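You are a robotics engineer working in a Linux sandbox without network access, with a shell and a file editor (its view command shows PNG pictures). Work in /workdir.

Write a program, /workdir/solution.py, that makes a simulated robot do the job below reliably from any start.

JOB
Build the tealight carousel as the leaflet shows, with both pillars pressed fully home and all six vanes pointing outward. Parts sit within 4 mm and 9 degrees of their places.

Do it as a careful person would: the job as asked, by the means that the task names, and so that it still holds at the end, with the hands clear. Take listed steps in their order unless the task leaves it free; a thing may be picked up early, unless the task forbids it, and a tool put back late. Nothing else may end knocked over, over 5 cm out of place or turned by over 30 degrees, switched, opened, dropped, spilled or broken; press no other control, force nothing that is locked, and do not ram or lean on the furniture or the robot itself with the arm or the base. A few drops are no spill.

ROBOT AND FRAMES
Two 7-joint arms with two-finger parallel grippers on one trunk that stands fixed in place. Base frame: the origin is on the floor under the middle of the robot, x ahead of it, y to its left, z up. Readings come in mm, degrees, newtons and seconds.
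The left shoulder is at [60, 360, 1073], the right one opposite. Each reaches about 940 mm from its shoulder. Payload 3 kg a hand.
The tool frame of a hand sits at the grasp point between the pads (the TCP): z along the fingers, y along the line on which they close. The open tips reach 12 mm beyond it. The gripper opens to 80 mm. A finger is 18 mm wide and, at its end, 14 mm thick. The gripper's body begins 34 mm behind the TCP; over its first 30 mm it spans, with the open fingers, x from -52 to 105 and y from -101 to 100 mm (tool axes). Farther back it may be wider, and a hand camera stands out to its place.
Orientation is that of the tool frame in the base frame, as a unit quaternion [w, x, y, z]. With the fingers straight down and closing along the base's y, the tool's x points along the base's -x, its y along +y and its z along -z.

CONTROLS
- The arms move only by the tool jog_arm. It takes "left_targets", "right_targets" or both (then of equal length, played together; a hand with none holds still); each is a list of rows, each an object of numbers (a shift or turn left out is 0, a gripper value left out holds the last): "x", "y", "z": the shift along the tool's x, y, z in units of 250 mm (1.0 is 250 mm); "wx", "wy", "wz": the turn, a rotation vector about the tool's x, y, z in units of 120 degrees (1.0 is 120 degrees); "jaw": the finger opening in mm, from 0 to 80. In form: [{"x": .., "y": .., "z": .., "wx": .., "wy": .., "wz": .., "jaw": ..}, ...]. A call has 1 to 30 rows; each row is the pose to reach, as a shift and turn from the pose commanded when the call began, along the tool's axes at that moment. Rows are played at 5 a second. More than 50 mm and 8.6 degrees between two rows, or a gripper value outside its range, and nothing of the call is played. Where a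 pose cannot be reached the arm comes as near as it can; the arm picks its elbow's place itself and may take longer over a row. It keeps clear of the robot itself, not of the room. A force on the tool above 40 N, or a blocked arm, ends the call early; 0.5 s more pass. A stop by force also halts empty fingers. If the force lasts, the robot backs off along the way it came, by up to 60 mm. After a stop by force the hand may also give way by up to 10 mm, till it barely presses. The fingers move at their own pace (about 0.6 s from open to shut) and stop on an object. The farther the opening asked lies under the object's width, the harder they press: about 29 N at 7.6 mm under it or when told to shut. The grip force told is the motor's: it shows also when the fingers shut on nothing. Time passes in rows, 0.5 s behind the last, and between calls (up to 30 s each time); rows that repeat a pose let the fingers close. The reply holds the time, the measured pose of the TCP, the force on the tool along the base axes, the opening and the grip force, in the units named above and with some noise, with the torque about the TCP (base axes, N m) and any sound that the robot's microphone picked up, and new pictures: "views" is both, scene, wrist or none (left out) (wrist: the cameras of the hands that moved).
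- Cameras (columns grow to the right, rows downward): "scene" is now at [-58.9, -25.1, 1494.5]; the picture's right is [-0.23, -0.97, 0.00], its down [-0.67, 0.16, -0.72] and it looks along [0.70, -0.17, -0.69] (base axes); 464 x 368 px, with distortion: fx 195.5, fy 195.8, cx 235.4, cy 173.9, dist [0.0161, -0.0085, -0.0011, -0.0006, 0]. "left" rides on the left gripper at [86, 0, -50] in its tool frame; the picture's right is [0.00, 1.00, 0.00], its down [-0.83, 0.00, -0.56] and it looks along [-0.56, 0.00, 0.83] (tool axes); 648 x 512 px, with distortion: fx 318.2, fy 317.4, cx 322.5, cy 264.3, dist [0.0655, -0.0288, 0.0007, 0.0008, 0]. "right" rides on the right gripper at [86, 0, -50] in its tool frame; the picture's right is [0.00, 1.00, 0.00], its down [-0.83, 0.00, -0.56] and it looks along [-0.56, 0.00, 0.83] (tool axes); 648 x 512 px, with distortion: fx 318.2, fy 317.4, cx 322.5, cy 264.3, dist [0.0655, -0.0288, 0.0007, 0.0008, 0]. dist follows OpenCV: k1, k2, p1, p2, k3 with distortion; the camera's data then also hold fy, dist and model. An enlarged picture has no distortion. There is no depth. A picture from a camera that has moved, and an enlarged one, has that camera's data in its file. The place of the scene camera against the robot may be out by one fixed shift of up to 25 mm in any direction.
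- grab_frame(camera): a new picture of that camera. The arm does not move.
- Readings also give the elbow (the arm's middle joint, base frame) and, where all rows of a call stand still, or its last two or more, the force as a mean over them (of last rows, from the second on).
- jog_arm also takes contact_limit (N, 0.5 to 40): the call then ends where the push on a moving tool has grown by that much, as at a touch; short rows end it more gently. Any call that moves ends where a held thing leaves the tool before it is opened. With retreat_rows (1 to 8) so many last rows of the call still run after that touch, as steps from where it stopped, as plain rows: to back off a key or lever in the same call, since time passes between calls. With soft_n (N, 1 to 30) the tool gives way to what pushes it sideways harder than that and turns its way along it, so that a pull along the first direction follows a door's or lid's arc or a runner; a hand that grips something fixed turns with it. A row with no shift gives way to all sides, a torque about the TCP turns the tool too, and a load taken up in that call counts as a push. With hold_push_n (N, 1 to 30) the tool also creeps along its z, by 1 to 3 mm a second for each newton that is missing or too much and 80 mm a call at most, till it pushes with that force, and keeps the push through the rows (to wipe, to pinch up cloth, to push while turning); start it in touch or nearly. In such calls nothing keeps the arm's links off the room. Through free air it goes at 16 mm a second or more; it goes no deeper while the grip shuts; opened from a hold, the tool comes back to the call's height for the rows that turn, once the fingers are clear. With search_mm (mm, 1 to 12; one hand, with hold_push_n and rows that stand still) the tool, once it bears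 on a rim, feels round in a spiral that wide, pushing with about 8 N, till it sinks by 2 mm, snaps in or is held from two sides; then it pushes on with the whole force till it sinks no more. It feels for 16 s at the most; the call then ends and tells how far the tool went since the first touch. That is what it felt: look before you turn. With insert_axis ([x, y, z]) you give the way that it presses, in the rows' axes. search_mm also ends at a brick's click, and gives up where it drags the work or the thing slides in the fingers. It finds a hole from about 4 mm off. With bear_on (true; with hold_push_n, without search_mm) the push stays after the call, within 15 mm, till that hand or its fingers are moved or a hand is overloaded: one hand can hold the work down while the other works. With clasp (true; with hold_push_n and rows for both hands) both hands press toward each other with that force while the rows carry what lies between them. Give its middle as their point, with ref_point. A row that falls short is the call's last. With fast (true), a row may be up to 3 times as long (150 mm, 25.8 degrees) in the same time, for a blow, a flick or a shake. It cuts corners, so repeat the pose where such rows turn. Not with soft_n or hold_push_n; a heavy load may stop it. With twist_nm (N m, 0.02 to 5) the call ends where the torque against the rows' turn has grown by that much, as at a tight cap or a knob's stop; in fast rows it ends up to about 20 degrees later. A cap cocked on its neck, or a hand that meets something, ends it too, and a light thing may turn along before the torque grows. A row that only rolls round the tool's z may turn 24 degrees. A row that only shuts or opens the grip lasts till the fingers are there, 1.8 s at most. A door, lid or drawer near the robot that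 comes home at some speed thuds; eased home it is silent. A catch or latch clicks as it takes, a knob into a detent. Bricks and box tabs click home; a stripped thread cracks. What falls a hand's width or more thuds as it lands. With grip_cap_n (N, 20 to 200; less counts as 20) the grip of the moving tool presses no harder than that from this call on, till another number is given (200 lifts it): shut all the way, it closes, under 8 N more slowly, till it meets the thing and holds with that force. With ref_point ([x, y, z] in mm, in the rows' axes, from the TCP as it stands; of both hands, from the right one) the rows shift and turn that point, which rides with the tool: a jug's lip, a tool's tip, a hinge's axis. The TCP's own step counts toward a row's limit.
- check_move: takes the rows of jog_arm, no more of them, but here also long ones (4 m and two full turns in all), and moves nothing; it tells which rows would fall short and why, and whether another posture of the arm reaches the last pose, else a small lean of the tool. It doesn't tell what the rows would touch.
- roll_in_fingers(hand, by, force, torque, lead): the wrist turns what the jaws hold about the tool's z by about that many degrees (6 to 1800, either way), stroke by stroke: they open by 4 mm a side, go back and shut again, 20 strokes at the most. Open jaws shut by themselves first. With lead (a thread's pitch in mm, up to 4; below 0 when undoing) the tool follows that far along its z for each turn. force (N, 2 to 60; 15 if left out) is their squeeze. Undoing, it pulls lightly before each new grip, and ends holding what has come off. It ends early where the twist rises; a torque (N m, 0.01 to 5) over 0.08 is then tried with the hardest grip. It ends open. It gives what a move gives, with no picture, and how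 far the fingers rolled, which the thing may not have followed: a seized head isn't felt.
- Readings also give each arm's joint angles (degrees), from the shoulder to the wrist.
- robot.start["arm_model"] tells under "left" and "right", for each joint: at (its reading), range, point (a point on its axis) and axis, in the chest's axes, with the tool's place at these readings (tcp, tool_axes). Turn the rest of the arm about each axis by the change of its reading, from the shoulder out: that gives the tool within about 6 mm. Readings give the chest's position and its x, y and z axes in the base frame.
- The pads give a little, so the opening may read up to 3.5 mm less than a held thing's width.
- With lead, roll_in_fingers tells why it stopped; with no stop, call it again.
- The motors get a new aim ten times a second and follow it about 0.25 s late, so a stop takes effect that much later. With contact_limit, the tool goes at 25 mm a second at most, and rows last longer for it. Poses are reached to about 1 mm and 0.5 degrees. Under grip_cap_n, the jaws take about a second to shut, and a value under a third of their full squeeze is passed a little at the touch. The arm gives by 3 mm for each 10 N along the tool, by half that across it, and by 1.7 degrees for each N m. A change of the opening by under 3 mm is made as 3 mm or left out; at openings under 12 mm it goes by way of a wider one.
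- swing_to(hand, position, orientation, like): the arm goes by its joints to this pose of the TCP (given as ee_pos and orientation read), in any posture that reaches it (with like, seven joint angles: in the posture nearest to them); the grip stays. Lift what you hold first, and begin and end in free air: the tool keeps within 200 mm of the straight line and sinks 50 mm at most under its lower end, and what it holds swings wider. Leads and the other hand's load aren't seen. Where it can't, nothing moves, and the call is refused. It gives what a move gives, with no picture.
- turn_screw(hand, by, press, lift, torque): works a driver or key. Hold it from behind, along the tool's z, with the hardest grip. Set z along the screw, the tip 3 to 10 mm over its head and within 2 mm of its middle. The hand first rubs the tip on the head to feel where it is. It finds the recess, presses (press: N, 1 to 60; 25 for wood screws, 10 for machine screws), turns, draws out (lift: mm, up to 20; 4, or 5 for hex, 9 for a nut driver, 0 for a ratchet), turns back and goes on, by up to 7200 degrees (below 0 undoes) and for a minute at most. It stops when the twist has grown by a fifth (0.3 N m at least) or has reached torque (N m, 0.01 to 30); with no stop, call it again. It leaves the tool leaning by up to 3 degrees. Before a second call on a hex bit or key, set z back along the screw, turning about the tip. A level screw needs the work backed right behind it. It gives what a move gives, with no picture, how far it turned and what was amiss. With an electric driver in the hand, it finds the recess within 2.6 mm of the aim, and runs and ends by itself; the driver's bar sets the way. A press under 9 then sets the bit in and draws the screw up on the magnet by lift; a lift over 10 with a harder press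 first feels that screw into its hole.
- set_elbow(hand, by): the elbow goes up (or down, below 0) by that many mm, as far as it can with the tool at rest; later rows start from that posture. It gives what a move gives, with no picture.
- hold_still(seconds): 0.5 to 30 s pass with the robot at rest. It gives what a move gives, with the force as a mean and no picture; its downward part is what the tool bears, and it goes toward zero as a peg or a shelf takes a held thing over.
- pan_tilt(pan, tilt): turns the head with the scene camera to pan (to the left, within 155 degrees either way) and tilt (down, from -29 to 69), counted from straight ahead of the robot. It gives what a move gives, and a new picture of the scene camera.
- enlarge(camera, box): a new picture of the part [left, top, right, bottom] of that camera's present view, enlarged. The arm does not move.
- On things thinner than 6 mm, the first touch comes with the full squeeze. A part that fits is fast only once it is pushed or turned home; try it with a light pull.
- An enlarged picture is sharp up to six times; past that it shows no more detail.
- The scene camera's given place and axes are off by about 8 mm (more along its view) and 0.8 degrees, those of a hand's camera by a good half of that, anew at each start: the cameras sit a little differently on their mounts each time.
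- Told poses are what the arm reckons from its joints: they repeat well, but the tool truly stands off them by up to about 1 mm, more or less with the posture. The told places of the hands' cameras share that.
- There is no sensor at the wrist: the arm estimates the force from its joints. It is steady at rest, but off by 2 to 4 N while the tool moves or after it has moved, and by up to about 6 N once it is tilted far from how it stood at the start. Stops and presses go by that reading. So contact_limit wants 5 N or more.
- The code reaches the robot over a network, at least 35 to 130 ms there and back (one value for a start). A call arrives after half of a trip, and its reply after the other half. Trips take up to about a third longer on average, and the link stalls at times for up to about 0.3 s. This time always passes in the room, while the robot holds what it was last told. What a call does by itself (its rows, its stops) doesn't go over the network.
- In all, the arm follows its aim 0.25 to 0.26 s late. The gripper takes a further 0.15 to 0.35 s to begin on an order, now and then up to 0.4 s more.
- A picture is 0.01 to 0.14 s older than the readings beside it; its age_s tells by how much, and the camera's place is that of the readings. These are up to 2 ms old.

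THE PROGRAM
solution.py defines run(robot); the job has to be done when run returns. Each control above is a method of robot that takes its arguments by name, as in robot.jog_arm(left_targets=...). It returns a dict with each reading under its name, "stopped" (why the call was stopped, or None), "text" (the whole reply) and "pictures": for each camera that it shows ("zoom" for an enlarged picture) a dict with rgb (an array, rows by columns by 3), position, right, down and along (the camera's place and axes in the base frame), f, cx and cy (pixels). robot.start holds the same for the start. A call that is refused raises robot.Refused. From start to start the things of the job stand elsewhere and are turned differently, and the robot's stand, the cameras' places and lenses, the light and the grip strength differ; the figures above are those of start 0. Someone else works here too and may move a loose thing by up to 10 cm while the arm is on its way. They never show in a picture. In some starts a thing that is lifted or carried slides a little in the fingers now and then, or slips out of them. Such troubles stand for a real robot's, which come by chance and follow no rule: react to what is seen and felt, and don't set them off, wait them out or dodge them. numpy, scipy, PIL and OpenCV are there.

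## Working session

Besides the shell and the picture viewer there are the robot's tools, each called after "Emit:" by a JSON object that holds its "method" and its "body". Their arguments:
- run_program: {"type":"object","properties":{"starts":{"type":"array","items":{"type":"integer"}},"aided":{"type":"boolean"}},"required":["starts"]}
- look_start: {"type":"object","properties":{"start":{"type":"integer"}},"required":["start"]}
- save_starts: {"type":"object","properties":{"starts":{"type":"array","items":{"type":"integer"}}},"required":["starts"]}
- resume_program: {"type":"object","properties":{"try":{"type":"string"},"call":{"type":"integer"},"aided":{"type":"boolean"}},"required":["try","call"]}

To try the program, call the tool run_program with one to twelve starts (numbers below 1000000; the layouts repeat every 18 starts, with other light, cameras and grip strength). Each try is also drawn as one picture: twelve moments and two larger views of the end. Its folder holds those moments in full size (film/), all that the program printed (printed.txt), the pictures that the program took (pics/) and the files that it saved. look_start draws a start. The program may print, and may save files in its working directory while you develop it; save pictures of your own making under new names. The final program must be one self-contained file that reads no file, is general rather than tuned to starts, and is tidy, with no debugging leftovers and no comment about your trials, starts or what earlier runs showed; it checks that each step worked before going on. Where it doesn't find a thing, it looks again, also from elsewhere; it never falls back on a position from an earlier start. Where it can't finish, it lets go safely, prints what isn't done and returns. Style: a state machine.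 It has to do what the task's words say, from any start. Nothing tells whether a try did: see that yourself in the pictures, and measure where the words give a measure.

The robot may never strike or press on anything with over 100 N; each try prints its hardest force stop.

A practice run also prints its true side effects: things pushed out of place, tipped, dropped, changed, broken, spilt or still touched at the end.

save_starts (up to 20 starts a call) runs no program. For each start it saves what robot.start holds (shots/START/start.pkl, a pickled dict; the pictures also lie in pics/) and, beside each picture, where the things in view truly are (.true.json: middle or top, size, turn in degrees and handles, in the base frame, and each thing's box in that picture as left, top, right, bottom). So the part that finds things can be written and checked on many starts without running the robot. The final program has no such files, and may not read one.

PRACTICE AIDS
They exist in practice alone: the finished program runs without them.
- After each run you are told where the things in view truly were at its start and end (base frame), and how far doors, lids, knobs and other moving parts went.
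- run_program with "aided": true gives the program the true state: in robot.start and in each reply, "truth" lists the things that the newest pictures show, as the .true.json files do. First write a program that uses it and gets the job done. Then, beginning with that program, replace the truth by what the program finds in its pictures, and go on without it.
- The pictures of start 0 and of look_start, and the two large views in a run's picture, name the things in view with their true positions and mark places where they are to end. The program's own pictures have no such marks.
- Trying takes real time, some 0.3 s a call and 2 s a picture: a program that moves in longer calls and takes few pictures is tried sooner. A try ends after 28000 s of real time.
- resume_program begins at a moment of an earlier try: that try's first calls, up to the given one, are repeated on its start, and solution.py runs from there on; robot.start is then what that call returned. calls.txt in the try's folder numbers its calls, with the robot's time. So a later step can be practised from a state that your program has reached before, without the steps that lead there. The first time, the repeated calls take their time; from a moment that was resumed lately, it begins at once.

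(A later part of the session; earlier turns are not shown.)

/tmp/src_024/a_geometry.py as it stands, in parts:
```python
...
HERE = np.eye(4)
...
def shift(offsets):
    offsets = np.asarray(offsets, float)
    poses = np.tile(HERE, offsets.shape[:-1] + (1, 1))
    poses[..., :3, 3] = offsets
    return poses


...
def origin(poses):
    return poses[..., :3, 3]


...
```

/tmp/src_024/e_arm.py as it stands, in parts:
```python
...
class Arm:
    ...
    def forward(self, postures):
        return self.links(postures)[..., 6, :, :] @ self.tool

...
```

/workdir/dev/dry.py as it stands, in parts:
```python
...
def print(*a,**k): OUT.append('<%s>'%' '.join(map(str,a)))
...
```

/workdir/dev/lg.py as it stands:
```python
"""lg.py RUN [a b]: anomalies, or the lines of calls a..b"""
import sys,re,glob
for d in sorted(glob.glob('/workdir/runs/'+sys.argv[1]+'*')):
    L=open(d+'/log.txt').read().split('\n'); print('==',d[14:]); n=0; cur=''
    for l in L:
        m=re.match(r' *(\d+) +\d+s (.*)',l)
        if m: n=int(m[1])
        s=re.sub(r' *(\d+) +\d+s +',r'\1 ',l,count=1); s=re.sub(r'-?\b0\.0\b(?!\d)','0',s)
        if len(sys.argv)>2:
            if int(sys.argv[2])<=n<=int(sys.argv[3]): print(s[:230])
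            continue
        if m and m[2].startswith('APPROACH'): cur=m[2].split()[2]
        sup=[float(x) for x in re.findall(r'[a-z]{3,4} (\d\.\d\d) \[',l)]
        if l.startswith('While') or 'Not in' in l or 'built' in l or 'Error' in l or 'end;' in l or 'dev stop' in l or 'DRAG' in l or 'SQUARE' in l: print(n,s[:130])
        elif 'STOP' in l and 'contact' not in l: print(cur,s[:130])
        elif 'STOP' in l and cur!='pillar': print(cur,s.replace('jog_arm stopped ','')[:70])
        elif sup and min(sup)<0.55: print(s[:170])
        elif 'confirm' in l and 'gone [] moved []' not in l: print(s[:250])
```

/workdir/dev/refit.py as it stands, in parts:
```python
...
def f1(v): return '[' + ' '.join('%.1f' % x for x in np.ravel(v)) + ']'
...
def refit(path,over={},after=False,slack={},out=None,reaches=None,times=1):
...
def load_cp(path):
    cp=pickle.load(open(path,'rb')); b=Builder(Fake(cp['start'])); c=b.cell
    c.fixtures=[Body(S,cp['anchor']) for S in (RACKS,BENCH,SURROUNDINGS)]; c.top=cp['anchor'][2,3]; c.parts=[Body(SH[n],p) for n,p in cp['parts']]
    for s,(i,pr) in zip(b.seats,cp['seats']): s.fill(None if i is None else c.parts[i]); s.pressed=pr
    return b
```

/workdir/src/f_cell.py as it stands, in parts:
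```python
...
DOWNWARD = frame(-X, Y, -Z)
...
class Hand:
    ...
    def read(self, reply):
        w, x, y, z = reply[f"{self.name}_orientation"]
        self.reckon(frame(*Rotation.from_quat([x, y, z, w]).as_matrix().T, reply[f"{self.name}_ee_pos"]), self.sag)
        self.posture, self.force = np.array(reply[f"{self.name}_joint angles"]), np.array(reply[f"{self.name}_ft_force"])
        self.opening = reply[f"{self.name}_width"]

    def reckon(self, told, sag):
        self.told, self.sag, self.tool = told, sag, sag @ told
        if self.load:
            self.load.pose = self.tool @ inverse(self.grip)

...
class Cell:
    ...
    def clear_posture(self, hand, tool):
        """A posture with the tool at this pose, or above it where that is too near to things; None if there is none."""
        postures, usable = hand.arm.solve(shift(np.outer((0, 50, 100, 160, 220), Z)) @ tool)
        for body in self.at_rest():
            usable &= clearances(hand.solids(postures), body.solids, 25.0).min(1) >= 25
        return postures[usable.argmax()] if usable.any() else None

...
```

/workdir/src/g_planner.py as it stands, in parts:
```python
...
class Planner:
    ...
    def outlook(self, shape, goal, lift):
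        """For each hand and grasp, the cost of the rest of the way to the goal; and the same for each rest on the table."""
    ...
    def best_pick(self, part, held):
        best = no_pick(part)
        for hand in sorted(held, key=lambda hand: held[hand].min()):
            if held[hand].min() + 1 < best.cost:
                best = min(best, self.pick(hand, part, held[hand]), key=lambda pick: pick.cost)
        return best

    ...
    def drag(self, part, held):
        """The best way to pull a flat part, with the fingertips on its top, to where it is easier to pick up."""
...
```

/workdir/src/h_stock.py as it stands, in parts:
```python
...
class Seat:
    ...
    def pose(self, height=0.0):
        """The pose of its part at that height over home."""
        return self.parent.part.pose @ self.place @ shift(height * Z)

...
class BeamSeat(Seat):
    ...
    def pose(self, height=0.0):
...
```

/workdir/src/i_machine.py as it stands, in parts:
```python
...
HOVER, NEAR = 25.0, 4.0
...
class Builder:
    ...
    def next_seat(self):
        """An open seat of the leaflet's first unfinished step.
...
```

```bash
cd /workdir && sed -n 1,330p src/g_planner.py
```

```text
# ---------------------------------------------------------------------------------------------------------------------
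# Planning: grasps, and the way of a part from where it lies to its seat
# ---------------------------------------------------------------------------------------------------------------------

PLAY, BACK_OFF, LIFT, DRAG_LIFT = 12.0, 55.0, 40.0, 15.0
STOP_COST, SWAP_COST, AWKWARD, BLOCKED = 2.5, 3.5, 10.0, 100.0


class Grasps:
    """The ways to hold a shape: tool poses in its frame, each of which stands for its copies turned by the spins.

    The rests are the poses in which the shape can be put down without rolling off or toppling.
    """

    def __init__(self, shape, spins, *fans):
        poses, widths, costs = (np.concatenate(column) for column in zip(*fans))
        hands = hand_solids(poses, widths + 2)
        beyond_pads = [1, 2, *range(4, len(hands.halves))]
        hands = Solids(hands.poses[:, beyond_pads], hands.halves[beyond_pads], hands.roundings[beyond_pads])
        fits = clearances(hands, shape.solids).min(1) > 2
        self.shape, self.spins, self.rests = shape, spins, [] if shape is TURNTABLE else shape.usual
        self.poses, self.widths, self.costs = poses[fits], widths[fits], costs[fits]

    def every(self, spins):
        return (spins @ self.poses[:, None]).reshape(-1, 4, 4)

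    def beside(self, grip, width, spins):
        """The cost of each grasp in each spin for a second hand, while the first holds the shape by the grip."""
        tools = self.every(spins)
        costs = np.full(len(tools), np.inf)
        apart = angle(tools[:, :3, 2], grip[:3, 2])
        keep = apart > 65
        hands = hand_solids(tools[keep], np.repeat(self.widths, len(spins))[keep] + PLAY)
        gaps = clearances(hands, hand_solids(grip, width + PLAY), 20.0)
        costs[keep] = crowding(gaps - 4, 0) + np.square((apart[keep] - 115) / 60)
        return costs.reshape(len(self.poses), -1)

    def swaps(self):
        spins = self.spins[::max(1, len(self.spins) // 8)]
        return np.array([self.beside(grip, width, spins).min(1) for grip, width in zip(self.poses, self.widths)])

    def tables(self):
        """For each rest and grasp, the cost of holding the shape while it lies so on an empty table."""
        table = Solids(shift([(0, 0, -50.0)]), np.array([[999, 999, 50.0]]), np.zeros(1))
        costs = np.zeros((len(self.rests), len(self.poses)))
        for row, rest in zip(costs, self.rests):
            tools = rest @ self.every(self.spins)
            gaps = clearances(hand_solids(tools, np.repeat(self.widths, len(self.spins)) + PLAY), table)
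            lean = angle(tools[:, :3, 2], -Z)
            row[:] = np.where(lean < 50, crowding(gaps, 1.5) + lean / 90, np.inf).reshape(len(row), -1).min(1)
        return costs


def fan(point, closing, ahead, width, pitches, cost=0.0, depth=3.5):
    """Grasps with the pads' point at this depth on the given point, pitched about the line on which they close."""
    upright = frame(np.cross(closing, ahead), closing, ahead, point)
    poses = (upright @ about(Y, np.array(pitches, float)) @ shift(-depth * Z))[:, None] @ about(Z, np.array([0, 180.0]))
    poses = poses.reshape(-1, 4, 4)
    return poses, np.full(len(poses), float(width)), np.full(len(poses), cost)


def round_fan(height, width, pitches, cost=0.0, depth=3.5):
    return fan(height * Z, Y, -Z, width, pitches, cost, depth)


def stem_fan(x, up, pitches, cost):
    return fan((x, 0, 6.4 + up), Y, -up * Z, 6.5, pitches, cost, 6.5)


ALL_ROUND = about(Z, np.arange(0, 360, 15.0))
GRASPS = {grasps.shape: grasps for grasps in (
    Grasps(TEALIGHT, ALL_ROUND,
           round_fan(12, 38, (0, 10, 20, 30), 0.2, 8), round_fan(13.5, 38, (20, 30, 40), 0.5, 8),
           round_fan(8.5, 38, range(0, 46, 15), 0, 6), round_fan(6, 38, range(75, 181, 15), 0.3, 7)),
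    Grasps(TURNTABLE, ALL_ROUND,
           round_fan(192, 5.6, range(0, 91, 15)), round_fan(150, 5.6, range(45, 121, 25), 0.3),
           round_fan(100, 14, range(45, 121, 25), 0.3)),
    Grasps(TREE, ALL_ROUND,
           round_fan(34, 21, range(0, 91, 10), 0, 7), round_fan(18.5, 26.8, range(30, 121, 15), 0.1, 6),
           round_fan(47, 14.8, range(0, 61, 15), 2.0, 7)),
    Grasps(PILLAR, ALL_ROUND,
           round_fan(124, 19, range(0, 91, 15)), round_fan(95, 16, range(45, 121, 25), 0.4),
           round_fan(45, 16, range(60, 121, 30), 0.6)),
    Grasps(BEAM, np.concatenate([about(Z, np.array([0, 180.0])) @ flip for flip in (HERE, shift(BEAM_TOP * Z) @ about(X, 180.0))]),
           fan((37, 0, 7.5), Y, -Z, 21.6, range(-20, 21, 10), 0, 7.5), fan((30, 0, 7.5), Y, -Z, 21.6, (-10, 0, 10), 0.1, 7.5),
           fan((45, 0, 7.5), Y, -Z, 21.6, (-10, 0, 10), 0.2, 7.5), fan((37, 2, 5), Z, -Y, 10, (-20, 0, 20), 0.3, 6),
           fan((-37, 2, 5), Z, -Y, 10, (-20, 0, 20), 0.3, 6)),
    Grasps(FINIAL, ALL_ROUND, round_fan(9.5, 18, range(0, 46, 10), 0, 6), round_fan(8.5, 18, range(55, 136, 20), 0.2, 7.5)),
    Grasps(HUB, ALL_ROUND, round_fan(26, 16, range(0, 41, 10), 0, 5), round_fan(9, 58, range(0, 181, 20), 0.5, 6)),
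    Grasps(VANE, HERE[None],
           stem_fan(4, 1, range(-45, 46, 15), 0.15), stem_fan(9, 1, range(-45, 46, 15), 0.05),
           stem_fan(13.5, 1, range(-30, 31, 15), 0), stem_fan(13, -1, range(-30, 31, 15), 0.2),
           *(fan((18, 0.5 * side, 6.4), Z, -side * Y, 12.8, range(-45, 46, 15), 0.1, 7.5) for side in (1, -1)),
           *(fan(carry(BLADE, (x, 0, 0))[0], BLADE[:3, 2], -X, 1.8, pitches, 0.5)
             for x, pitches in ((72, range(-90, 91, 15)), (56, (-90, -75, -60, 60, 75, 90))))))}

# Points within the flat parts, over which a fingertip can bear on them.
DRAG_SPOTS = {TEALIGHT: circle(9, 7, corners=8), HUB: circle(16, 8, corners=8),
              BEAM: [(x, 0, 5) for x in (-30, -15, 15, 30)], VANE: [(x, 0, 6.25) for x in (42, 50, 60, 70)]}


def crowding(gaps, least):
    """A cost for small gaps; a gap under the least one blocks the way."""
    lack = np.maximum(least - gaps, 0).sum(-1)
    return np.maximum(np.exp(-np.maximum(gaps, least) / 2.5) - 0.04, 0).sum(-1) + 2 * lack + BLOCKED * (lack > 0)


class Pick(namedtuple("Pick", "cost hand part approach grip width opening posture")):
    """The tool's poses in the part's frame as the fingers come round it and once they are shut."""

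    @property
    def skew(self):
        """The roll, the pitch and the twist by which the part turns into line."""
        return np.abs(rotvec(inverse(self.grip) @ self.approach))


Move = namedtuple("Move", "cost pose posture")
Swap = namedtuple("Swap", "cost grip width giver taker")
Drag = namedtuple("Drag", "cost touch pull")


def no_pick(part):
    return Pick(np.inf, None, part, *[None] * 5)


def backed(tools, by=BACK_OFF):
    return tools @ shift(np.multiply.outer(by, -Z))


def about_pads(rotvecs):
    return shift(7 * Z) @ turn(rotvecs) @ shift(-7 * Z)


def raised(poses, by=LIFT):
    return shift(np.multiply.outer(by, Z)) @ poses


def span(widths, rolls, twists):
    """The opening that goes round a thing of this width which lies askew between the pads."""
    rolls, twists = np.radians(np.abs(rolls)), np.radians(np.abs(twists))
    return np.minimum((widths + PLAY + 18 * np.sin(twists) + 22 * np.sin(rolls)) / np.cos(twists), 80) - PLAY


def fingertips_on(points, turns):
    """Tool poses, turned like this, in which the shut fingers touch the points with their lowest spot."""
    tips = carry(turns, [(side * x, y, z) for x, z in PAD_EDGE for side in (-1, 1) for y in (-9, 9)])
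    weights = np.exp(tips[..., 2:].min(1, keepdims=True) - tips[..., 2:])
    return shift(points - (weights * tips).sum(1) / weights.sum(1)) @ turns


class Planner:
    def __init__(self, cell):
        self.cell, self.failures, self.last_costs = cell, [], {}

    def worth_a_try(self, hand, tools):
        palm = carry(tools, list(itertools.product((-20, 20), (-101, 101), (-34, -200))))
        return hand.arm.may_reach(tools) & (palm[..., 2].min(1) > self.cell.top - 20)

    def reach(self, hand, tools, widths, but=(), lift=LIFT):
        """The cost of working at each tool pose, with its ways in and out, and the arm's postures there."""
        postures, usable = np.zeros((len(tools), 7)), self.worth_a_try(hand, tools)
        if usable.any():
            postures[usable], usable[usable.copy()] = hand.arm.solve(tools[usable])
        costs = np.where(usable, 0.6 * hand.arm.strain(postures), np.inf)
        bodies = self.cell.at_rest(*but)
        others = joined([body.solids for body in bodies])
        least = np.repeat([-2.5 if self.cell.may_be_brushed(body) else 1.0 for body in bodies],
                          [len(body.shape.lumps) for body in bodies])
        gaps = np.full((len(tools), len(least)), 99.0)
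        ways = [(tools, PLAY, 0), (backed(tools, 18), PLAY, 0), (backed(tools, BACK_OFF), PLAY, 3),
                (raised(tools, lift / 2), PLAY, 0), (raised(tools, lift), PLAY, 1), (tools, 0, -1.5)]
        for i, (way, play, margin) in enumerate(ways):
            k = np.flatnonzero(np.isfinite(costs))
            if len(k):
                movers = hand_solids(way[k], widths[k] + play)
                if i % 2 == 0:
                    moved, reached = hand.arm.solve(way[k], postures[k], 6 if i else 0)
                    costs[k[~reached]] = np.inf
                    movers = joined([movers, hand.arm.solids(moved)])
                gaps[k] = np.minimum(gaps[k], clearances(movers, others, 12.0) - margin)
                costs[(gaps < least - 15).any(1)] = np.inf
        return costs + crowding(gaps, least), postures

    def follow(self, hand, postures, way, opening, part):
        """The cost of going on from each posture through its tool poses of the way, in touch with the part."""
        others, costs = joined([body.solids for body in self.cell.at_rest(part)]), 0
        for tools in way:
            postures, reached = hand.arm.solve(tools, postures)
            gaps = clearances(hand.solids(postures, opening), others)
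            costs += np.where(reached & (gaps.min(1) > 0.5), hand.arm.strain(postures) + crowding(gaps, 0), np.inf)
        return costs / len(way)

    def seat_costs(self, hand, goals, grips, widths, lift):
        """For each grip and goal pose of the part, the cost of setting it there and the arm's posture."""
        tools = (goals @ grips[:, None]).reshape(-1, 4, 4)
        costs, postures = self.reach(hand, tools, np.repeat(widths, len(goals)), lift=lift)
        costs += np.where(widths < 3, 6, 0).repeat(len(goals)) + angle(tools[:, :3, 2], -Z) / 90
        return costs.reshape(len(grips), -1), postures.reshape(len(grips), -1, 7)

    def outlook(self, shape, goal, lift):
        """For each hand and grasp, the cost of the rest of the way to the goal; and the same for each rest on the table."""
        grasps, cell = GRASPS[shape], self.cell
        direct = {hand: self.seat_costs(hand, goal @ grasps.spins, grasps.poses, grasps.widths, lift)[0].min(1)
                  for hand in cell.hands}
        held, tables = dict(direct), grasps.tables
        for _ in range(4):
            lying = (tables + grasps.costs + np.minimum(*held.values())).min(1, initial=np.inf)
            for hand in cell.hands:
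                held[hand] = np.min([direct[hand], STOP_COST + (tables + lying[:, None]).min(0, initial=np.inf),
                                     SWAP_COST + (grasps.swaps + grasps.costs + held[cell.other(hand)]).min(1)], 0)
        return held, lying

    def pick(self, hand, part, onward):
        """The best way for the hand to pick the part up, given the cost of the onward way with each grasp.

        In a tight spot the grasp is varied by a spin about the part's axis, a pitch and a lesser depth, and the hand
        may come with a roll and a twist against it, for the part turns into line as the fingers shut.
        """
        grasps = GRASPS[part.shape]
        plain, racked = grasps.every(grasps.spins), self.cell.stands_in_hole(part)
        is_round = grasps.spins is ALL_ROUND
        most_roll = 14 if racked else 40 if part.shape is TREE else 22
        limits = np.array([8 * is_round, 7, 3, most_roll, 0 if racked or is_round else 62])

        def rated(index, variations, count, chance=1.0):
            spin, pitch, less, roll, twist = variations.T
            grips = backed(about(Z, spin) @ plain[index] @ about_pads(np.outer(pitch, Y)), np.abs(less))
            approaches = grips @ about_pads(np.outer(roll, X) + np.outer(twist, Z))
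            tools, kind = part.pose @ approaches, index // len(grasps.spins)
            costs = (grasps.costs + onward)[kind] + np.square(variations / (99, 30, 2.2, 8 if racked else 14, 20)).sum(1)
            costs += angle(tools[:, :3, 2], -Z) / 90
            for failed in self.failures:
                costs += 3 * np.exp(-np.square(step_between(failed, tools) / 25).sum(1))
            k = np.flatnonzero((costs < BLOCKED) & self.worth_a_try(hand, tools))
            k = k[np.argsort(costs[k] + RANDOM.exponential(chance, len(k)))[:count]]
            openings = span(grasps.widths[kind], roll, twist)
            for by in (0, 12) if variations.any() else ():
                k = k[clearances(hand_solids(backed(approaches[k], by), openings[k] + PLAY), part.shape.solids).min(1) > 1]
            reaching, postures = self.reach(hand, tools[k], openings[k], [part])
            return [(Pick(costs[i] + cost, hand, part, approaches[i], grips[i], grasps.widths[kind[i]], openings[i], posture),
                     index[i], variations[i]) for i, cost, posture in zip(k, reaching, postures) if cost < np.inf]

        picks = rated(np.arange(len(plain)), np.zeros((len(plain), 5)), 500)
        for margin, chance in ((1.5, 1.0), (AWKWARD, 30.0)):
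            if min((pick.cost for pick, _, _ in picks), default=np.inf) < onward.min() + margin:
                break
            variations = RANDOM.uniform(-1, 1, (9000, 5)) * limits
            picks += rated(RANDOM.integers(len(plain), size=len(variations)), variations, 1200, chance)
            for size in (0.5, 0.35, 0.25, 0.15) if picks else ():
                picks = sorted(picks, key=lambda entry: entry[0].cost)[:30]
                index, variations = (np.repeat([entry[i] for entry in picks], 10, 0) for i in (1, 2))
                picks += rated(index, np.clip(variations + RANDOM.normal(size=variations.shape) * size * limits,
                                              -limits, limits), 300)
        return min((pick for pick, _, _ in picks), key=lambda pick: pick.cost, default=no_pick(part))

    def best_pick(self, part, held):
        best = no_pick(part)
        for hand in sorted(held, key=lambda hand: held[hand].min()):
            if held[hand].min() + 1 < best.cost:
                best = min(best, self.pick(hand, part, held[hand]), key=lambda pick: pick.cost)
        return best

    def clearing(self, part):
        """The best way to pick the part up just to put it down elsewhere."""
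        return self.best_pick(part, dict.fromkeys(self.cell.hands, GRASPS[part.shape].tables.min(0, initial=3.0)))

    def next_pick(self, parts, goals, held):
        """The pick of that part which it would be worst to leave till the others have gone to their goals."""
        cell, later = self.cell, {}
        for part in parts if len(parts) > 1 else ():
            key = (part, *origin(part.pose).round(-1))
            if key not in self.last_costs:
                now, cell.parts = cell.parts, [body for body in cell.parts if body is part or body not in parts]
                cell.parts += [Body(part.shape, goal) for goal in goals]
                self.last_costs[key] = min(self.best_pick(part, held).cost, BLOCKED)
                cell.parts = now
            later[part] = self.last_costs[key]
        picks = []
        for part in sorted(parts, key=lambda part: -later.get(part, 0)):
            picks.append((self.best_pick(part, held), later.get(part, 0)))
            if picks[-1][0].cost < min(picks[-1][1] + 1, BLOCKED):
                break
        return min(picks, key=lambda entry: (entry[0].cost >= BLOCKED, entry[0].cost - entry[1]))[0]

    def seating(self, hand, goals, penalties, lift):
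        """The best of the goal poses for the hand's load."""
        costs, postures = self.seat_costs(hand, goals, hand.grip[None], np.array([hand.opening]), lift)
        best = (costs[0] + penalties).argmin()
        return Move(costs[0, best] + penalties[best], goals[best], postures[0, best])

    def stop(self, hand, lying, count=1500):
        """The best place to put the hand's load down on the table, within both arms' reach."""
        cell, rests = self.cell, GRASPS[hand.load.shape].rests
        if not rests:
            return Move(np.inf, None, None)
        which = RANDOM.integers(len(rests), size=count)
        spots = RANDOM.uniform((-205, -320, 0), (0, 110, 0), (count, 3)) + origin(cell.fixtures[0].pose)
        poses = shift(spots) @ about(Z, RANDOM.uniform(0, 360, count)) @ np.array(rests)[which]
        gaps, costs = self.room(hand.load, poses)
        costs = np.where(gaps > 8, STOP_COST + lying[which] + costs, np.inf)
        k = np.argsort(costs)[:400]
        tools = raised(poses[k], 3.0) @ hand.grip
        reaching, postures = self.reach(hand, tools, np.full(len(k), hand.opening))
        costs = costs[k] + reaching + angle(tools[:, :3, 2], -Z) / 90
        return Move(costs.min(), poses[k[costs.argmin()]], postures[costs.argmin()])

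    def room(self, part, poses):
        """For each pose of the part on the table, its gap to other things and a cost for being hard to get at there."""
        cell = self.cell
        others = joined([body.solids for body in cell.at_rest(part) if body.shape is not BENCH])
        gaps = clearances(part.shape.solids.at(poses), others, 90.0)
        tall = origin(others.poses)[:, 2] > cell.top + 45
        too_far = np.maximum(length(origin(poses) - cell.right.arm.points[0]) - 760, 0)
        return gaps.min(1), np.exp(-gaps / np.where(tall, 40, 15)).sum(1) + too_far / 25

    def touches(self, hand, part, count=1500):
        """Tool poses with the fingertips on the top of a flat part, their costs and the arm's postures."""
        spots = carry(part.pose, DRAG_SPOTS[part.shape])
        for spot in spots:
            drops = [enter for _, _, enter, leave in lumps_on_rays(spot + 50 * Z, spot[None], [part]) if enter < leave]
            spot[2] += 50 * (1 - np.min(drops))
        spins = about(Z, RANDOM.uniform(0, 360, (2, 4 * count)))
        turns = spins[0] @ about(Y, RANDOM.uniform(0, 55, 4 * count)) @ spins[1] @ DOWNWARD
        found = [np.zeros((0, 4, 4)), np.zeros(0), np.zeros((0, 7))]
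        for size in (8, 5, 3, 0):
            tools = fingertips_on(spots[RANDOM.integers(len(spots), size=len(turns))], turns)
            tools = tools[self.worth_a_try(hand, tools)][:count]
            if not len(tools):
```

```bash
cd /workdir && sed -n 330,460p src/g_planner.py; cat dev/t54.py; ls runs/025_start16/cp*.pkl | tail -9 | tr '\n' ' '
```

```text
            if not len(tools):
                break
            costs, postures = self.reach(hand, raised(tools, 5.0), np.full(len(tools), -PLAY))
            found = [np.concatenate(pair) for pair in zip(found, (tools, costs + angle(tools[:, :3, 2], -Z) / 30, postures))]
            turns = np.repeat(found[0][np.argsort(found[1])[:30]], 10, 0)
            turns = turn(rotvec(turn(RANDOM.normal(size=(len(turns), 3)) * size) @ turns))
        return found

    def drag(self, part, held):
        """The best way to pull a flat part, with the fingertips on its top, to where it is easier to pick up."""
        cell, start, best = self.cell, part.pose, Drag(np.inf, None, None)
        if part.shape not in DRAG_SPOTS or cell.stands_in_hole(part):
            return best
        pulls = about(Z, RANDOM.uniform(0, 360, 900))[:, :3, 0] * (40 + 180 * RANDOM.uniform(0, 1, (900, 1)) ** 2)
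        gaps, costs = zip(*(self.room(part, shift(share * pulls) @ start) for share in np.linspace(0, 1, 9)))
        on_table = part.centre[0] + pulls[:, 0] > cell.fixtures[0].pose[0, 3] - 205
        free = on_table & (np.min(gaps, 0) > min(gaps[0][0], 6) - 1)
        free = free if free.any() else on_table & (np.min(gaps, 0) > min(gaps[0][0], 1) - 1)
        pulls = pulls[free][np.argsort(costs[-1][free] + RANDOM.exponential(2.0, free.sum()))][:20]
        for hand in cell.hands:
            tools, reaching, postures = self.touches(hand, part)
            k = np.argsort(reaching)[:min(100, (reaching < BLOCKED).sum())]
            for pull in pulls if len(k) else ():
                way = [shift(share * pull) @ tools[k] for share in np.linspace(0, 1, 9)]
                way += [raised(way[-1], DRAG_LIFT), backed(raised(way[-1], DRAG_LIFT), BACK_OFF - DRAG_LIFT)]
                costs = STOP_COST + reaching[k] + self.follow(hand, postures[k], way, 0, part) + length(pull) / 150
                if costs.min() < best.cost:
                    i, part.pose = k[costs.argmin()], shift(pull) @ start
                    cost, part.pose = costs.min() + self.best_pick(part, held).cost, start
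                    touch = inverse(start) @ tools[i]
                    best = min(best, Drag(cost, Pick(cost, hand, part, touch, touch, 0, 0, postures[i]), pull),
                               key=lambda drag: drag.cost)
        return best

    def swap(self, giver, held, count=2500):
        """The best way to pass the giver's load to the other hand."""
        cell, grasps = self.cell, GRASPS[giver.load.shape]
        taker = cell.other(giver)
        costs = (grasps.beside(giver.grip, giver.opening, grasps.spins) + (grasps.costs + held[taker])[:, None]).ravel()
        grips, widths = grasps.every(grasps.spins), np.repeat(grasps.widths, len(grasps.spins))
        tools = Rotation.random(4 * count, RANDOM).as_matrix()
        tools = tools[(tools[:, 2, 2] < 0.3) & (tools[:, 1, 2] * giver.side < 0)][:count]
        spots = RANDOM.uniform((-185, -110, 130), (-70, 90, 290), (len(tools), 3)) + origin(cell.fixtures[0].pose)
        tools, turns = shift(spots), tools
        tools[:, :3, :3] = turns
        postures, reached = giver.arm.solve(tools)
        strains = giver.arm.strain(postures) + (spots[:, 2] - cell.top) / 300
        k = np.flatnonzero(reached & (strains < 2.2))
        others = joined([body.solids for body in cell.at_rest()])
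        k = k[clearances(giver.solids(postures[k]), others, 25.0).min(1) >= 25]
        tools, postures, strains = tools[k], postures[k], strains[k]
        best = Swap(np.inf, *[None] * 4)
        for i in np.argsort(costs)[:12]:
            if SWAP_COST + costs[i] < best.cost:
                goals = tools @ inverse(giver.grip) @ grips[i]
                taking, reached = taker.arm.solve(goals)
                reached &= goals[:, 1, 2] * taker.side < 0
                totals = np.where(reached, 0.6 * (strains + taker.arm.strain(taking)), np.inf)
                k = np.argsort(totals)[:40]
                waiting, reached = taker.arm.solve(backed(goals[k]), taking[k])
                leaving, left = giver.arm.solve(backed(tools[k]), postures[k])
                movers = joined([taker.solids(at, widths[i] + PLAY) for at in (taking[k], waiting)]
                                + [giver.solids(leaving, giver.opening + PLAY)])
                gaps = np.min([clearances(movers, others, 25.0).min(1),
                               clearances(taker.arm.solids(taking[k]), giver.solids(postures[k]), 25.0).min(1),
                               clearances(giver.arm.solids(postures[k]), taker.solids(taking[k]), 25.0).min(1)], 0)
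                totals = np.where(reached & left & (gaps >= 25), SWAP_COST + costs[i] + totals[k], np.inf)
                j = totals.argmin()
                best = min(best, Swap(totals[j], grips[i], widths[i], postures[k[j]], waiting[j]), key=lambda s: s.cost)
        return best

    def spin(self, part, height, width, degrees):
        """The best way to take the part by its axis, from above at this height, and to turn it by the degrees."""
        pitches = np.repeat([0, -12, 12, -24, 24.0], len(ALL_ROUND))
        grips, picks = np.tile(ALL_ROUND, (5, 1, 1)) @ shift(height * Z) @ DOWNWARD @ about_pads(np.outer(pitches, Y)), []
        way = [part.pose @ about(Z, so_far) @ grips for so_far in np.linspace(0, degrees, 9)]
        for hand in self.cell.hands:
            costs, postures = self.reach(hand, way[0], np.full(len(grips), width), [part])
            costs += self.follow(hand, postures, way + [backed(way[-1])], width + PLAY, part) + np.square(pitches / 20)
            best = costs.argmin()
            picks.append(Pick(costs[best], hand, part, grips[best], grips[best], width, width, postures[best]))
        return min(picks, key=lambda pick: pick.cost)

    def poke(self, part, point):
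        """The best way to set one tip of the shut fingers on this point of the part, from above."""
        pitches = RANDOM.choice([0, -8, 8, -16, 16, -24, 24], 400)
        turns = about(Z, RANDOM.uniform(0, 360, 400)) @ DOWNWARD @ about(Y, pitches)
        grips, picks = fingertips_on(point, turns) @ shift(-4.5 * Y), []
        for hand in self.cell.hands:
            costs, postures = self.reach(hand, part.pose @ grips, np.full(len(grips), -PLAY), [part])
            costs += np.square(pitches / 12)
            best = costs.argmin()
            picks.append(Pick(costs[best], hand, part, grips[best], grips[best], 0, 0, postures[best]))
        return min(picks, key=lambda pick: pick.cost)

    def vantage(self, hand, points, subject, keep_clear, distance=190.0, count=4000):
        """Postures from which the hand's camera sees the points from low down, crosswise to the other hand's camera.

        The subject doesn't count as hiding them. The other arm must be free to take the postures to keep clear.
        """
        cell, other, centre = self.cell, self.cell.other(hand), points.mean(0)
        distances = distance * RANDOM.uniform(1, 2.3, count)
        sights = about(Z, RANDOM.uniform(-150, 150, count)) @ about(Y, RANDOM.uniform(12, 80, count))
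        rolls = RANDOM.uniform(-40, 40, count) + RANDOM.choice([0, 0, 180], count)
        cameras = (shift(centre) @ sights @ frame(Y, Z, X) @ shift(np.outer(-distances, Z)) @ about(Z, rolls)
                   @ about(X, RANDOM.uniform(-18, 0, count)))
        tools = cameras @ inverse(hand.mount)
        tools = tools[hand.arm.may_reach(tools) & ((tools[:, 1, 3] - centre[1]) * hand.side > 50)]
        postures, reached = hand.arm.solve(tools)
        postures = np.concatenate([hand.posture[None], postures[reached]])
        hands = [other.solids(posture) for posture in (other.posture, *keep_clear)]
        others = joined([body.solids for body in cell.at_rest()] + hands)
        usable = clearances(hand.solids(postures), others, 30.0).min(1) >= 30
        usable[0] = clearances(hand.solids(postures[:1]), joined(hands), 30.0).min() >= 25
        postures, stays = postures[usable], np.flatnonzero(usable) == 0
        cameras = hand.arm.forward(postures) @ hand.mount
        eyes = origin(cameras)
        costs = length(eyes - centre) / 250 + 0.3 * hand.arm.strain(postures) - 0.3 * stays
        costs += 1.5 * np.square(unit(eyes - centre) @ np.array([unit((origin(other.camera) - centre) * (1, 1, 0)), Z]).T).sum(1)
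        screens = cell.at_rest(subject) + other.bodies()
        for point in points:
            local = carry(inverse(cameras), point)[:, 0]
            away = local[:, :2] / np.maximum(local[:, 2:], 1)
            outside = (np.abs(away[:, 0]) > 0.85) | (away[:, 1] < -0.7) | (away[:, 1] > 0.35)
            hidden = np.zeros(len(eyes), bool)
            for _, _, enter, leave in lumps_on_rays(point, eyes, screens):
                hidden |= (enter < 1) & (leave > np.maximum(enter, 0.03))
            costs += np.where(outside, 6, 4 * hidden) / len(points)
        return postures[np.argsort(costs)[:3]]
exec(open('/workdir/dev/refit.py').read())
import time
b=load_cp(sys.argv[1]); c=b.cell
for h,q in zip(c.hands,[(610,440),(610,-440)]):
    h.posture=c.clear_posture(h,shift((540,q[1],1060))@DOWNWARD); h.reckon(h.arm.forward(h.posture),HERE)
for i in range(2):
    t=time.time()
    try: st=b.choose()
    except Mishap as m: print(m); continue
    p=b.plan; print(st.__name__,'%.1f'%p.cost,'%.0fs'%(time.time()-t), (p.touch.hand.name,f1(p.pull),f1(origin(p.touch.part.pose@p.touch.approach)),angle((p.touch.part.pose@p.touch.approach)[:3,2],-Z)) if st.__name__=='drag' else '')
runs/025_start16/cp635.pkl runs/025_start16/cp666.pkl runs/025_start16/cp699.pkl runs/025_start16/cp745.pkl runs/025_start16/cp807.pkl runs/025_start16/cp852.pkl runs/025_start16/cp913.pkl runs/025_start16/cp968.pkl runs/025_start16/cp996.pkl 
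```

```bash
cd /workdir && cat > dev/t62.py <<'E'
exec(open('/workdir/dev/refit.py').read())
import time
for f in sys.argv[1:]:
    b=load_cp(f); c=b.cell
    for h,q in zip(c.hands,[(610,440),(610,-440)]):
        h.posture=c.clear_posture(h,shift((540,q[1],1060))@DOWNWARD); h.reckon(h.arm.forward(h.posture),HERE)
    seat=b.next_seat(); b.seat=seat
    held,lying=b.planner.outlook(seat.shape, seat.pose(), seat.depth + HOVER)
    print(f,seat.shape.name,'base',f1(origin(b.seats[0].part.pose)),'min',[round(v.min(),1) for v in held.values()])
    for p in c.parts:
        if p.shape is seat.shape and not p.seat:
            t=time.time(); k=b.planner.best_pick(p,held); d=b.planner.drag(p,held) if k.cost>10 else None
            print('   ',f1(origin(p.pose)),'x',f1(p.pose[:3,0]*10),'z',f1(p.pose[:3,2]*10),'pick %.1f'%k.cost,k.hand and k.hand.name,k.cost<1e9 and (f1(origin(p.pose@k.approach)),k.width,f1(k.skew)),d and 'drag %.1f'%d.cost,d and d.pull is not None and f1(d.pull),'%.0fs'%(time.time()-t))
E
python3 dev/t62.py runs/025_start16/cp699.pkl runs/025_start16/cp1027.pkl 2>&1 | tail -20; ls runs/025_start16/cp1*
```

```text
runs/025_start16/cp699.pkl vane base [806.3 -273.7 740.0] min [np.float64(4.0), np.float64(0.5)]
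    [660.6 -259.4 743.8] x [3.5 9.3 1.3] z [-9.3 3.4 1.2] pick 9.1 right ('[660.8 -241.3 755.1]', np.float64(12.8), '[6.9 0.0 3.1]') None None 1s
    [775.9 -410.2 764.0] x [-0.0 -10.0 -0.6] z [-0.0 -0.6 10.0] pick 1.6 right ('[775.8 -424.5 777.1]', np.float64(6.5), '[0.0 0.0 0.0]') None None 0s
    [912.5 -474.3 742.4] x [1.1 -9.8 1.4] z [9.8 1.3 1.6] pick 20.9 right ('[921.3 -526.8 755.9]', np.float64(1.8), '[6.5 0.0 56.9]') drag 17.4 [-73.9 4.1 0.0] 22s
    [846.4 -567.8 742.2] x [-9.8 1.0 1.5] z [-0.8 -9.9 1.3] pick 16.0 right ('[826.6 -570.3 755.8]', np.float64(12.8), '[3.6 0.0 44.3]') drag 14.7 [-110.5 50.7 0.0] 32s
    [563.4 -366.3 743.8] x [0.7 9.9 1.3] z [-9.9 0.5 1.4] pick 9.1 right ('[558.8 -348.4 755.3]', np.float64(12.8), '[5.5 0.0 1.2]') None None 1s
    [619.6 -533.0 743.1] x [-1.7 9.8 1.3] z [-9.7 -1.9 1.3] pick 9.2 right ('[610.6 -517.0 754.6]', np.float64(12.8), '[6.5 0.0 0.7]') None None 1s
runs/025_start16/cp1027.pkl vane base [805.9 -274.1 739.1] min [np.float64(3.9), np.float64(0.4)]
    [920.8 -473.6 743.2] x [4.4 -8.9 1.2] z [8.8 4.5 1.4] pick 130.5 right ('[928.9 -483.8 755.1]', np.float64(12.8), '[18.0 0.0 6.5]') drag inf False 1s
runs/025_start16/cp102.pkl
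runs/025_start16/cp1027.pkl
runs/025_start16/cp1062.pkl
runs/025_start16/cp1097.pkl
runs/025_start16/cp1135.pkl
runs/025_start16/cp1168.pkl
runs/025_start16/cp1203.pkl
runs/025_start16/cp1238.pkl
runs/025_start16/cp132.pkl
runs/025_start16/cp164.pkl
```

```bash
cd /workdir && python3 dev/lg.py 025_start4 60 112 2>/dev/null | cut -c1-170 | head -40; echo; awk '$1>=1040 && $1<=1100' runs/025_start11/log.txt | cut -c1-190 | head -30
```

```text
== 025_start4
63 m006 base 0.88 [-0.1 -0.1 0.1 0 0 0] | teal 0.79 [0.2 0 -0.2 0 0.1 0] misfit [0.3 8.7 0.4] drift [0.1 0 0.6]
64 slide right off [0.1 0 0.6 -0.3 0.2 0] F [-1.8 -1.2 1.0] [-0.5 -1.5 3.8]
69 m007 base 0.88 [-0.1 0.1 0.3 0 0 0] | teal 0.97 [0.2 0.4 -0.2 0.3 -0.4 -0.5] misfit [0.4 -0.5 0.1] drift [0.2 -0.1 0.8]
69 APPROACH right tealight cost 1.5 at [739.9 -101.4 759.8] tilt 20 w 38.0 skew [0 0 0] part tilt 0
75 m008 teal 0.82 [0.1 0.3 0.8 -0.3 -0.1 0] drift 
76 slide right off [-0.9 0.3 -0.3 0.4 -0.2 0.1] F [0 -0.9 1.0] [-1.2 -1.9 1.7]
While in state 'grasp': the right fingers stand at 0 mm, not on the tealight.
77 RECOVER 
79 SURVEY 
80 LEG left 7 apart 15 [15.7 -10.5 -24.2 131.2 -4.8 58.3 -5.8] [13.8 11.1 1.8 107.2 -0.4 61.6 3.1] off [15.7 0.5 -16.9 0 3.5 0.4 -2.5] [-0.6 2.3 -0.7 0.4 0.3 0]
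99 LEG right 6 apart 30 [16.0 3.2 -18.0 117.9 1.1 59.1 9.8] [-7.0 35.0 -1.5 72.6 0.9 72.4 2.1] off [10.8 1.2 -15.4 -0.1 9.3 0.4 -4.4] [0.2 -0.8 -0.8 -0.2 0 -0.1]
107 LEG right 13 apart 31 [2.2 35.4 2.6 71.0 -2.2 74.0 -1.0] [9.0 38.4 1.5 65.6 -1.0 76.0 -90.2] off [-10.6 1.1 16.6 0 -10.7 0.6 4.8] [-0.1 0.1 0 0 0 0.1]
110 confirm: gone [('tealight', '[741.9 -98.9 741.1]')] moved [('tealight', '[-0.2 -0.3 -2.0 1.3 1.1 10.8]')]
110 search tealight colour 0.76 edges 0.79 doubt 0.00 [760.0 -75.1 740.1] tilt 0
110 parts 20 seated 2 top 739.6 [795.2 -24.2 739.6]
110 APPROACH right tealight cost 2.9 at [757.8 -79.1 758.7] tilt 35 w 38.0 skew [0.5 0 0] part tilt 0

1042 1816s    LEG right 9 apart 29 [4.5 31.6 -1.0 80.0 -4.8 60.0 -33.0] [-2.8 55.8 -6.3 75.2 -37.7 65.9 -26.9] off [7.5 1.3 -10.8 0.3 9.6 -2.7 -3.9] [0.7 -0.9 0.9 -0.2 -0.0 -0.3]
1045 1818s    m106 vane 0.95 [0.3 -0.4 0.0 -0.7 -0.5 0.6] drift 
1046 1821s    slide right off [0.5 1.7 1.6 0.5 0.1 0.2] F [-6.2 -0.3 3.2] [-4.6 4.4 7.8]
1048 1825s    slide right off [-1.1 0.2 -1.5 0.2 -0.0 -0.0] F [-3.9 2.2 7.6] [-4.2 -0.3 1.2]
1050 1826s    m107 vane 0.74 [-0.0 0.0 0.1 0.1 -1.6 0.3] drift 
1050 1826s INSERT right cost 0.4 opening 6.4
1054 1836s    LEG right 8 apart 29 [-4.4 36.3 9.0 82.1 -34.2 66.5 -75.3] [12.7 18.3 3.4 85.1 -15.3 67.5 -129.6] off [-18.4 1.9 22.6 -0.7 -8.5 2.0 4.7] [0.9 0.0 -0.9 0.1 0.1 -0.1]
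1058 1840s    sag right tool [0.3 -0.2 0.6 0.0 -0.0 0.1] there [0.4 -0.2 0.6]
1062 1849s    sag left tool [0.2 0.2 0.6 0.1 -0.1 -0.1] there [0.2 0.4 0.1]
1064 1849s    m108 hub 0.87 [0.0 0.1 -0.1 0.1 -0.0 0.1] | vane 0.41 [1.4 0.0 0.0 -0.1 -3.4 0.1] misfit [1.5 38.3 3.5] drift [-0.0 0.0 0.0]
1064 1849s RECOVER 
1065 1849s    m109 vane 0.90 [2.6 0.1 0.2 0.2 -6.1 -0.2] misfit [1.9 37.2 9.5] drift 
1065 1849s SURVEY 
1082 1879s    LEG left 10 apart 38 [11.8 34.8 13.9 75.7 -8.2 60.6 -104.9] [12.4 35.8 6.1 74.4 -2.4 55.0 -185.0] off [-13.3 2.2 18.9 -0.3 -14.4 1.2 7.3] [0.1 0.1 0.6 0.3 -0.2 0.3]
1090 1889s    LEG right 5 apart 27 [13.0 3.1 -15.2 118.1 1.1 58.9 19.3] [-6.6 33.2 -1.1 75.5 0.7 71.3 -12.2] off [10.5 0.9 -14.6 -0.1 8.5 0.4 -4.5] [-0.1 -0.1 0.3 0.0 -0.1 0.1]
1100 1903s    confirm: gone [] moved []
1100 1903s    parts 20 seated 16 top 740.1 [794.7 -25.4 740.1]
1100 1903s INSERT right cost 0.5 opening 6.4
```

```bash
cd /workdir && awk '$1>=320 && $1<=336' runs/025_start12/log.txt | cut -c1-220 | head; echo; awk '$1>=535 && $1<=600' runs/025_start12/log.txt | cut -c1-190 | head -24; echo; awk '$1>=780 && $1<=800' runs/025_start15/log.txt | cut -c1-190; echo;  awk '$1>=305 && $1<=342' runs/025_start6/log.txt | cut -c1-190
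```

```text
321  403s    m043 teal 0.88 [-1.8 0.4 -0.0 -0.7 0.3 -0.1] drift 
326  411s    m044 teal 0.94 [0.2 0.1 -1.6 -0.2 0.9 0.0] drift 
326  411s INSERT right cost 0.4 opening 36.7
328  416s    LEG right 9 apart 26 [29.5 18.6 4.3 103.2 -3.0 58.3 -67.1] [10.3 48.7 2.8 83.9 -2.1 47.0 -45.9] off [7.2 0.3 -9.1 -0.1 9.4 0.1 -5.3] [0.6 -0.9 0.8 0.1 -0.1 0.1]
331  418s    sag right tool [0.9 -0.7 0.2 -0.0 0.4 0.2] there [0.6 -0.7 0.3]
333  426s    LEG left 13 apart 34 [26.2 22.2 6.3 124.1 -66.6 82.4 4.1] [70.8 51.7 -1.1 118.2 -120.5 98.0 12.4] off [-8.5 -0.2 7.2 0.4 -2.9 4.3 -2.5] [9.2 9.1 2.6 -0.2 0.3 2.5]
333  426s    REFUSED swing_to it found no way there; nothing moved {'position': [432.07, -107.75, 805.4], 'orientation': [0.2, 0.61, 0.06, 0.76], 'like': [70.83, 51.69, -1.08, 118.22, -120.47, 98.05, 12.42]} [('left', '[
333  426s RECOVER 
335  427s    m045 teal 0.95 [0.2 0.0 -0.1 -0.1 0.1 0.0] misfit [1.3 29.5 0.4] drift 
335  427s SURVEY 

536  685s    m069 base 0.70 [-0.1 -0.0 0.0 0.0 -0.0 0.0] | turn 0.88 [-0.0 0.0 0.0 -0.0 0.0 0.0] misfit [1.6 24.3 0.2] drift [1.0 0.1 1.1]
537  688s    STOP jog_arm stopped in row 8 (left hand): contact
537  688s    slide left off [0.1 0.1 20.1 -0.2 0.1 0.0] F [2.6 -1.7 -3.5] [2.1 0.4 -2.2]
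541  690s    m070 base 0.69 [-0.1 0.1 -0.0 0.0 -0.0 0.0] | turn 0.88 [-0.1 0.0 -0.0 -0.0 0.2 0.0] misfit [2.5 24.5 0.1] drift [0.9 0.1 1.1]
542  692s    STOP jog_arm stopped in row 8 (left hand): contact
542  692s    slide left off [0.5 -0.2 19.8 0.5 -0.2 -0.0] F [1.3 2.1 -2.3] [2.4 1.5 -0.8]
546  694s    m071 base 0.69 [0.1 -0.0 0.0 0.0 -0.0 -0.0] | turn 0.88 [0.0 -0.0 -0.1 -0.0 0.2 0.0] misfit [3.8 24.3 0.4] drift [1.0 0.0 1.0]
550  697s    m072 base 0.73 [-0.0 0.1 -0.0 0.0 -0.0 0.0] | turn 0.88 [-0.0 -0.0 -0.1 0.0 0.0 -0.0] misfit [3.4 24.8 0.4] drift [0.9 0.1 1.1]
554  700s    m073 base 0.70 [-0.0 0.0 0.0 0.0 -0.0 0.0] | turn 0.89 [0.1 -0.0 0.1 0.0 -0.0 -0.0] misfit [4.6 24.5 0.1] drift [0.9 0.1 1.1]
555  703s    slide left off [0.2 0.3 0.3 0.2 -0.1 -0.0] F [2.2 0.2 -2.7] [3.7 1.5 -1.8]
560  708s    m074 base 0.60 [-0.2 0.2 -0.0 0.0 -0.0 -0.0] | turn 0.94 [-0.9 -0.5 -0.7 -0.4 0.2 0.3] misfit [4.3 -0.7 0.2] drift [0.7 0.2 0.9]
560  708s RECOVER 
560  708s SURVEY 
575  730s    LEG left 13 apart 52 [11.7 33.2 17.0 77.7 -12.0 63.4 -62.9] [13.5 33.9 3.5 77.4 -5.5 54.1 -167.7] off [-18.4 3.3 25.6 -0.8 -18.6 2.5 8.8] [0.3 0.1 0.0 0.2 -0.1 -0.1]
583  740s    LEG right 5 apart 36 [19.6 8.6 -21.7 111.4 3.3 60.8 21.0] [-2.2 36.5 -1.2 70.1 0.7 73.4 12.9] off [12.9 1.3 -19.2 0.2 12.4 0.5 -5.6] [-0.6 -0.7 0.9 0.2 -0.1 -0.3]
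591  753s    LEG right 13 apart 27 [8.0 36.8 2.0 68.4 -2.1 75.1 17.5] [14.3 42.9 1.8 58.1 -1.3 79.1 -68.8] off [-8.4 1.2 14.8 -0.7 -10.3 1.0 4.3] [-0.0 0.2 -0.4 0.0 0.2 -0.1]
594  755s    confirm: gone [] moved [('turntable', '[-2.6 -3.7 0.4 0.0 -0.2 -0.1]')]
594  755s    parts 20 seated 6 top 740.0 [795.6 25.0 740.0]
594  755s SPIN 
598  770s    sag right tool [0.3 -0.1 -0.4 -0.1 -0.0 0.0] there [0.4 -0.3 -0.4]
599  770s    m075 turn 0.95 [-0.1 0.0 -0.1 -0.0 0.1 0.1] drift 

782 1232s    m113 vane 0.95 [-0.8 0.1 -0.7 3.3 0.6 -0.4] drift 
782 1232s HAND_OVER right cost 9.7 opening 12.5
786 1243s    LEG right 9 apart 36 [-9.5 33.2 17.3 108.8 45.6 65.2 25.0] [4.4 30.2 8.4 107.4 79.5 83.7 67.3] off [-14.4 2.2 17.0 0.5 -6.0 -7.0 1.1] [-0.1 0.6 -0.8 -0.0 -0.1 -0.3]
792 1250s    sag left tool [-1.1 2.5 1.0 0.4 -0.2 -0.0] there [-0.8 3.1 0.7]
794 1250s    m114 vane 0.97 [-0.2 0.1 -0.1 -0.0 -0.0 -0.0] drift [-0.4 1.8 -0.8]
795 1254s    STOP jog_arm stopped in row 8 (left hand): contact
795 1254s    slide left off [2.5 6.4 28.2 5.9 1.3 -0.8] F [0.8 0.4 -0.5] [2.5 2.0 0.9]
795 1254s RECOVER 
799 1259s    m115 vane 0.95 [0.5 -0.1 -2.1 0.3 -0.5 0.2] drift 
799 1259s SURVEY 

306  477s    LEG left 13 apart 31 [19.5 32.2 8.2 77.9 -4.3 62.9 -84.6] [12.9 41.5 6.3 64.8 -2.5 59.0 -186.6] off [-9.8 1.4 15.6 0.4 -12.6 0.3 5.5] [-0.3 0.3 0.3 0.0 -0.3 0.1]
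317  491s    LEG right 10 apart 30 [0.4 31.7 -8.9 78.2 4.7 70.1 -12.2] [-1.2 29.7 -1.7 79.6 0.9 70.7 66.2] off [12.6 1.3 -16.8 -0.4 9.1 0.9 -4.8] [0.2 0.5 -0.0 0.1 0.2 -0.1]
322  500s    LEG right 9 apart 33 [-2.6 29.9 9.6 79.9 -5.1 70.6 2.5] [9.8 29.3 1.9 80.3 -1.0 70.4 -59.6] off [-14.0 1.6 18.5 -0.4 -10.2 0.8 5.7] [0.7 -0.3 -0.5 -0.3 -0.0 -0.3]
325  502s    confirm: gone [] moved [('tealight', '[-0.9 -0.5 -1.9 1.1 1.5 -7.7]'), ('tealight', '[-0.8 -1.3 -2.1 1.0 1.2 -8.1]'), ('tree', '[-1.3 0.8 -1.5 0.4 -0.5 -0.5]')]
325  502s    search tree colour 0.55 edges 0.93 doubt 0.12 [631.6 -90.0 758.1] tilt 102
325  502s    parts 20 seated 7 top 740.2 [795.1 -26.1 740.2]
325  502s APPROACH right tree cost 2.7 at [640.6 -125.2 757.3] tilt 26 w 21.0 skew [0.1 -0.0 0.0] part tilt 102
327  517s    LEG right 9 apart 48 [9.1 29.4 2.7 80.2 -1.5 70.6 -59.4] [9.5 37.1 6.0 107.5 35.3 41.9 -117.8] off [-15.4 2.2 16.5 1.4 -14.7 -4.7 9.0] [0.5 0.8 0.1 0.0 -0.3 -0.3]
330  519s    m041 tree 0.88 [-0.6 0.5 0.6 0.3 0.1 -0.0] drift 
333  526s    slide right off [-0.8 0.1 0.6 -0.0 -0.0 0.0] F [-1.5 -0.6 0.5] [-0.8 -0.2 0.3]
335  527s    m042 tree 0.32 [-0.0 0.0 -0.1 -0.0 -0.3 -0.0] drift 
338  536s RECOVER 
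338  536s SURVEY 
340  540s    LEG left 7 apart 28 [30.7 23.9 -16.1 89.6 7.7 67.7 -31.6] [13.8 14.6 1.5 102.4 -0.4 63.0 19.1] off [21.9 1.0 -24.1 0.1 6.9 -0.1 -4.2] [0.5 -0.2 0.9 0.0 -0.3 0.3]
```

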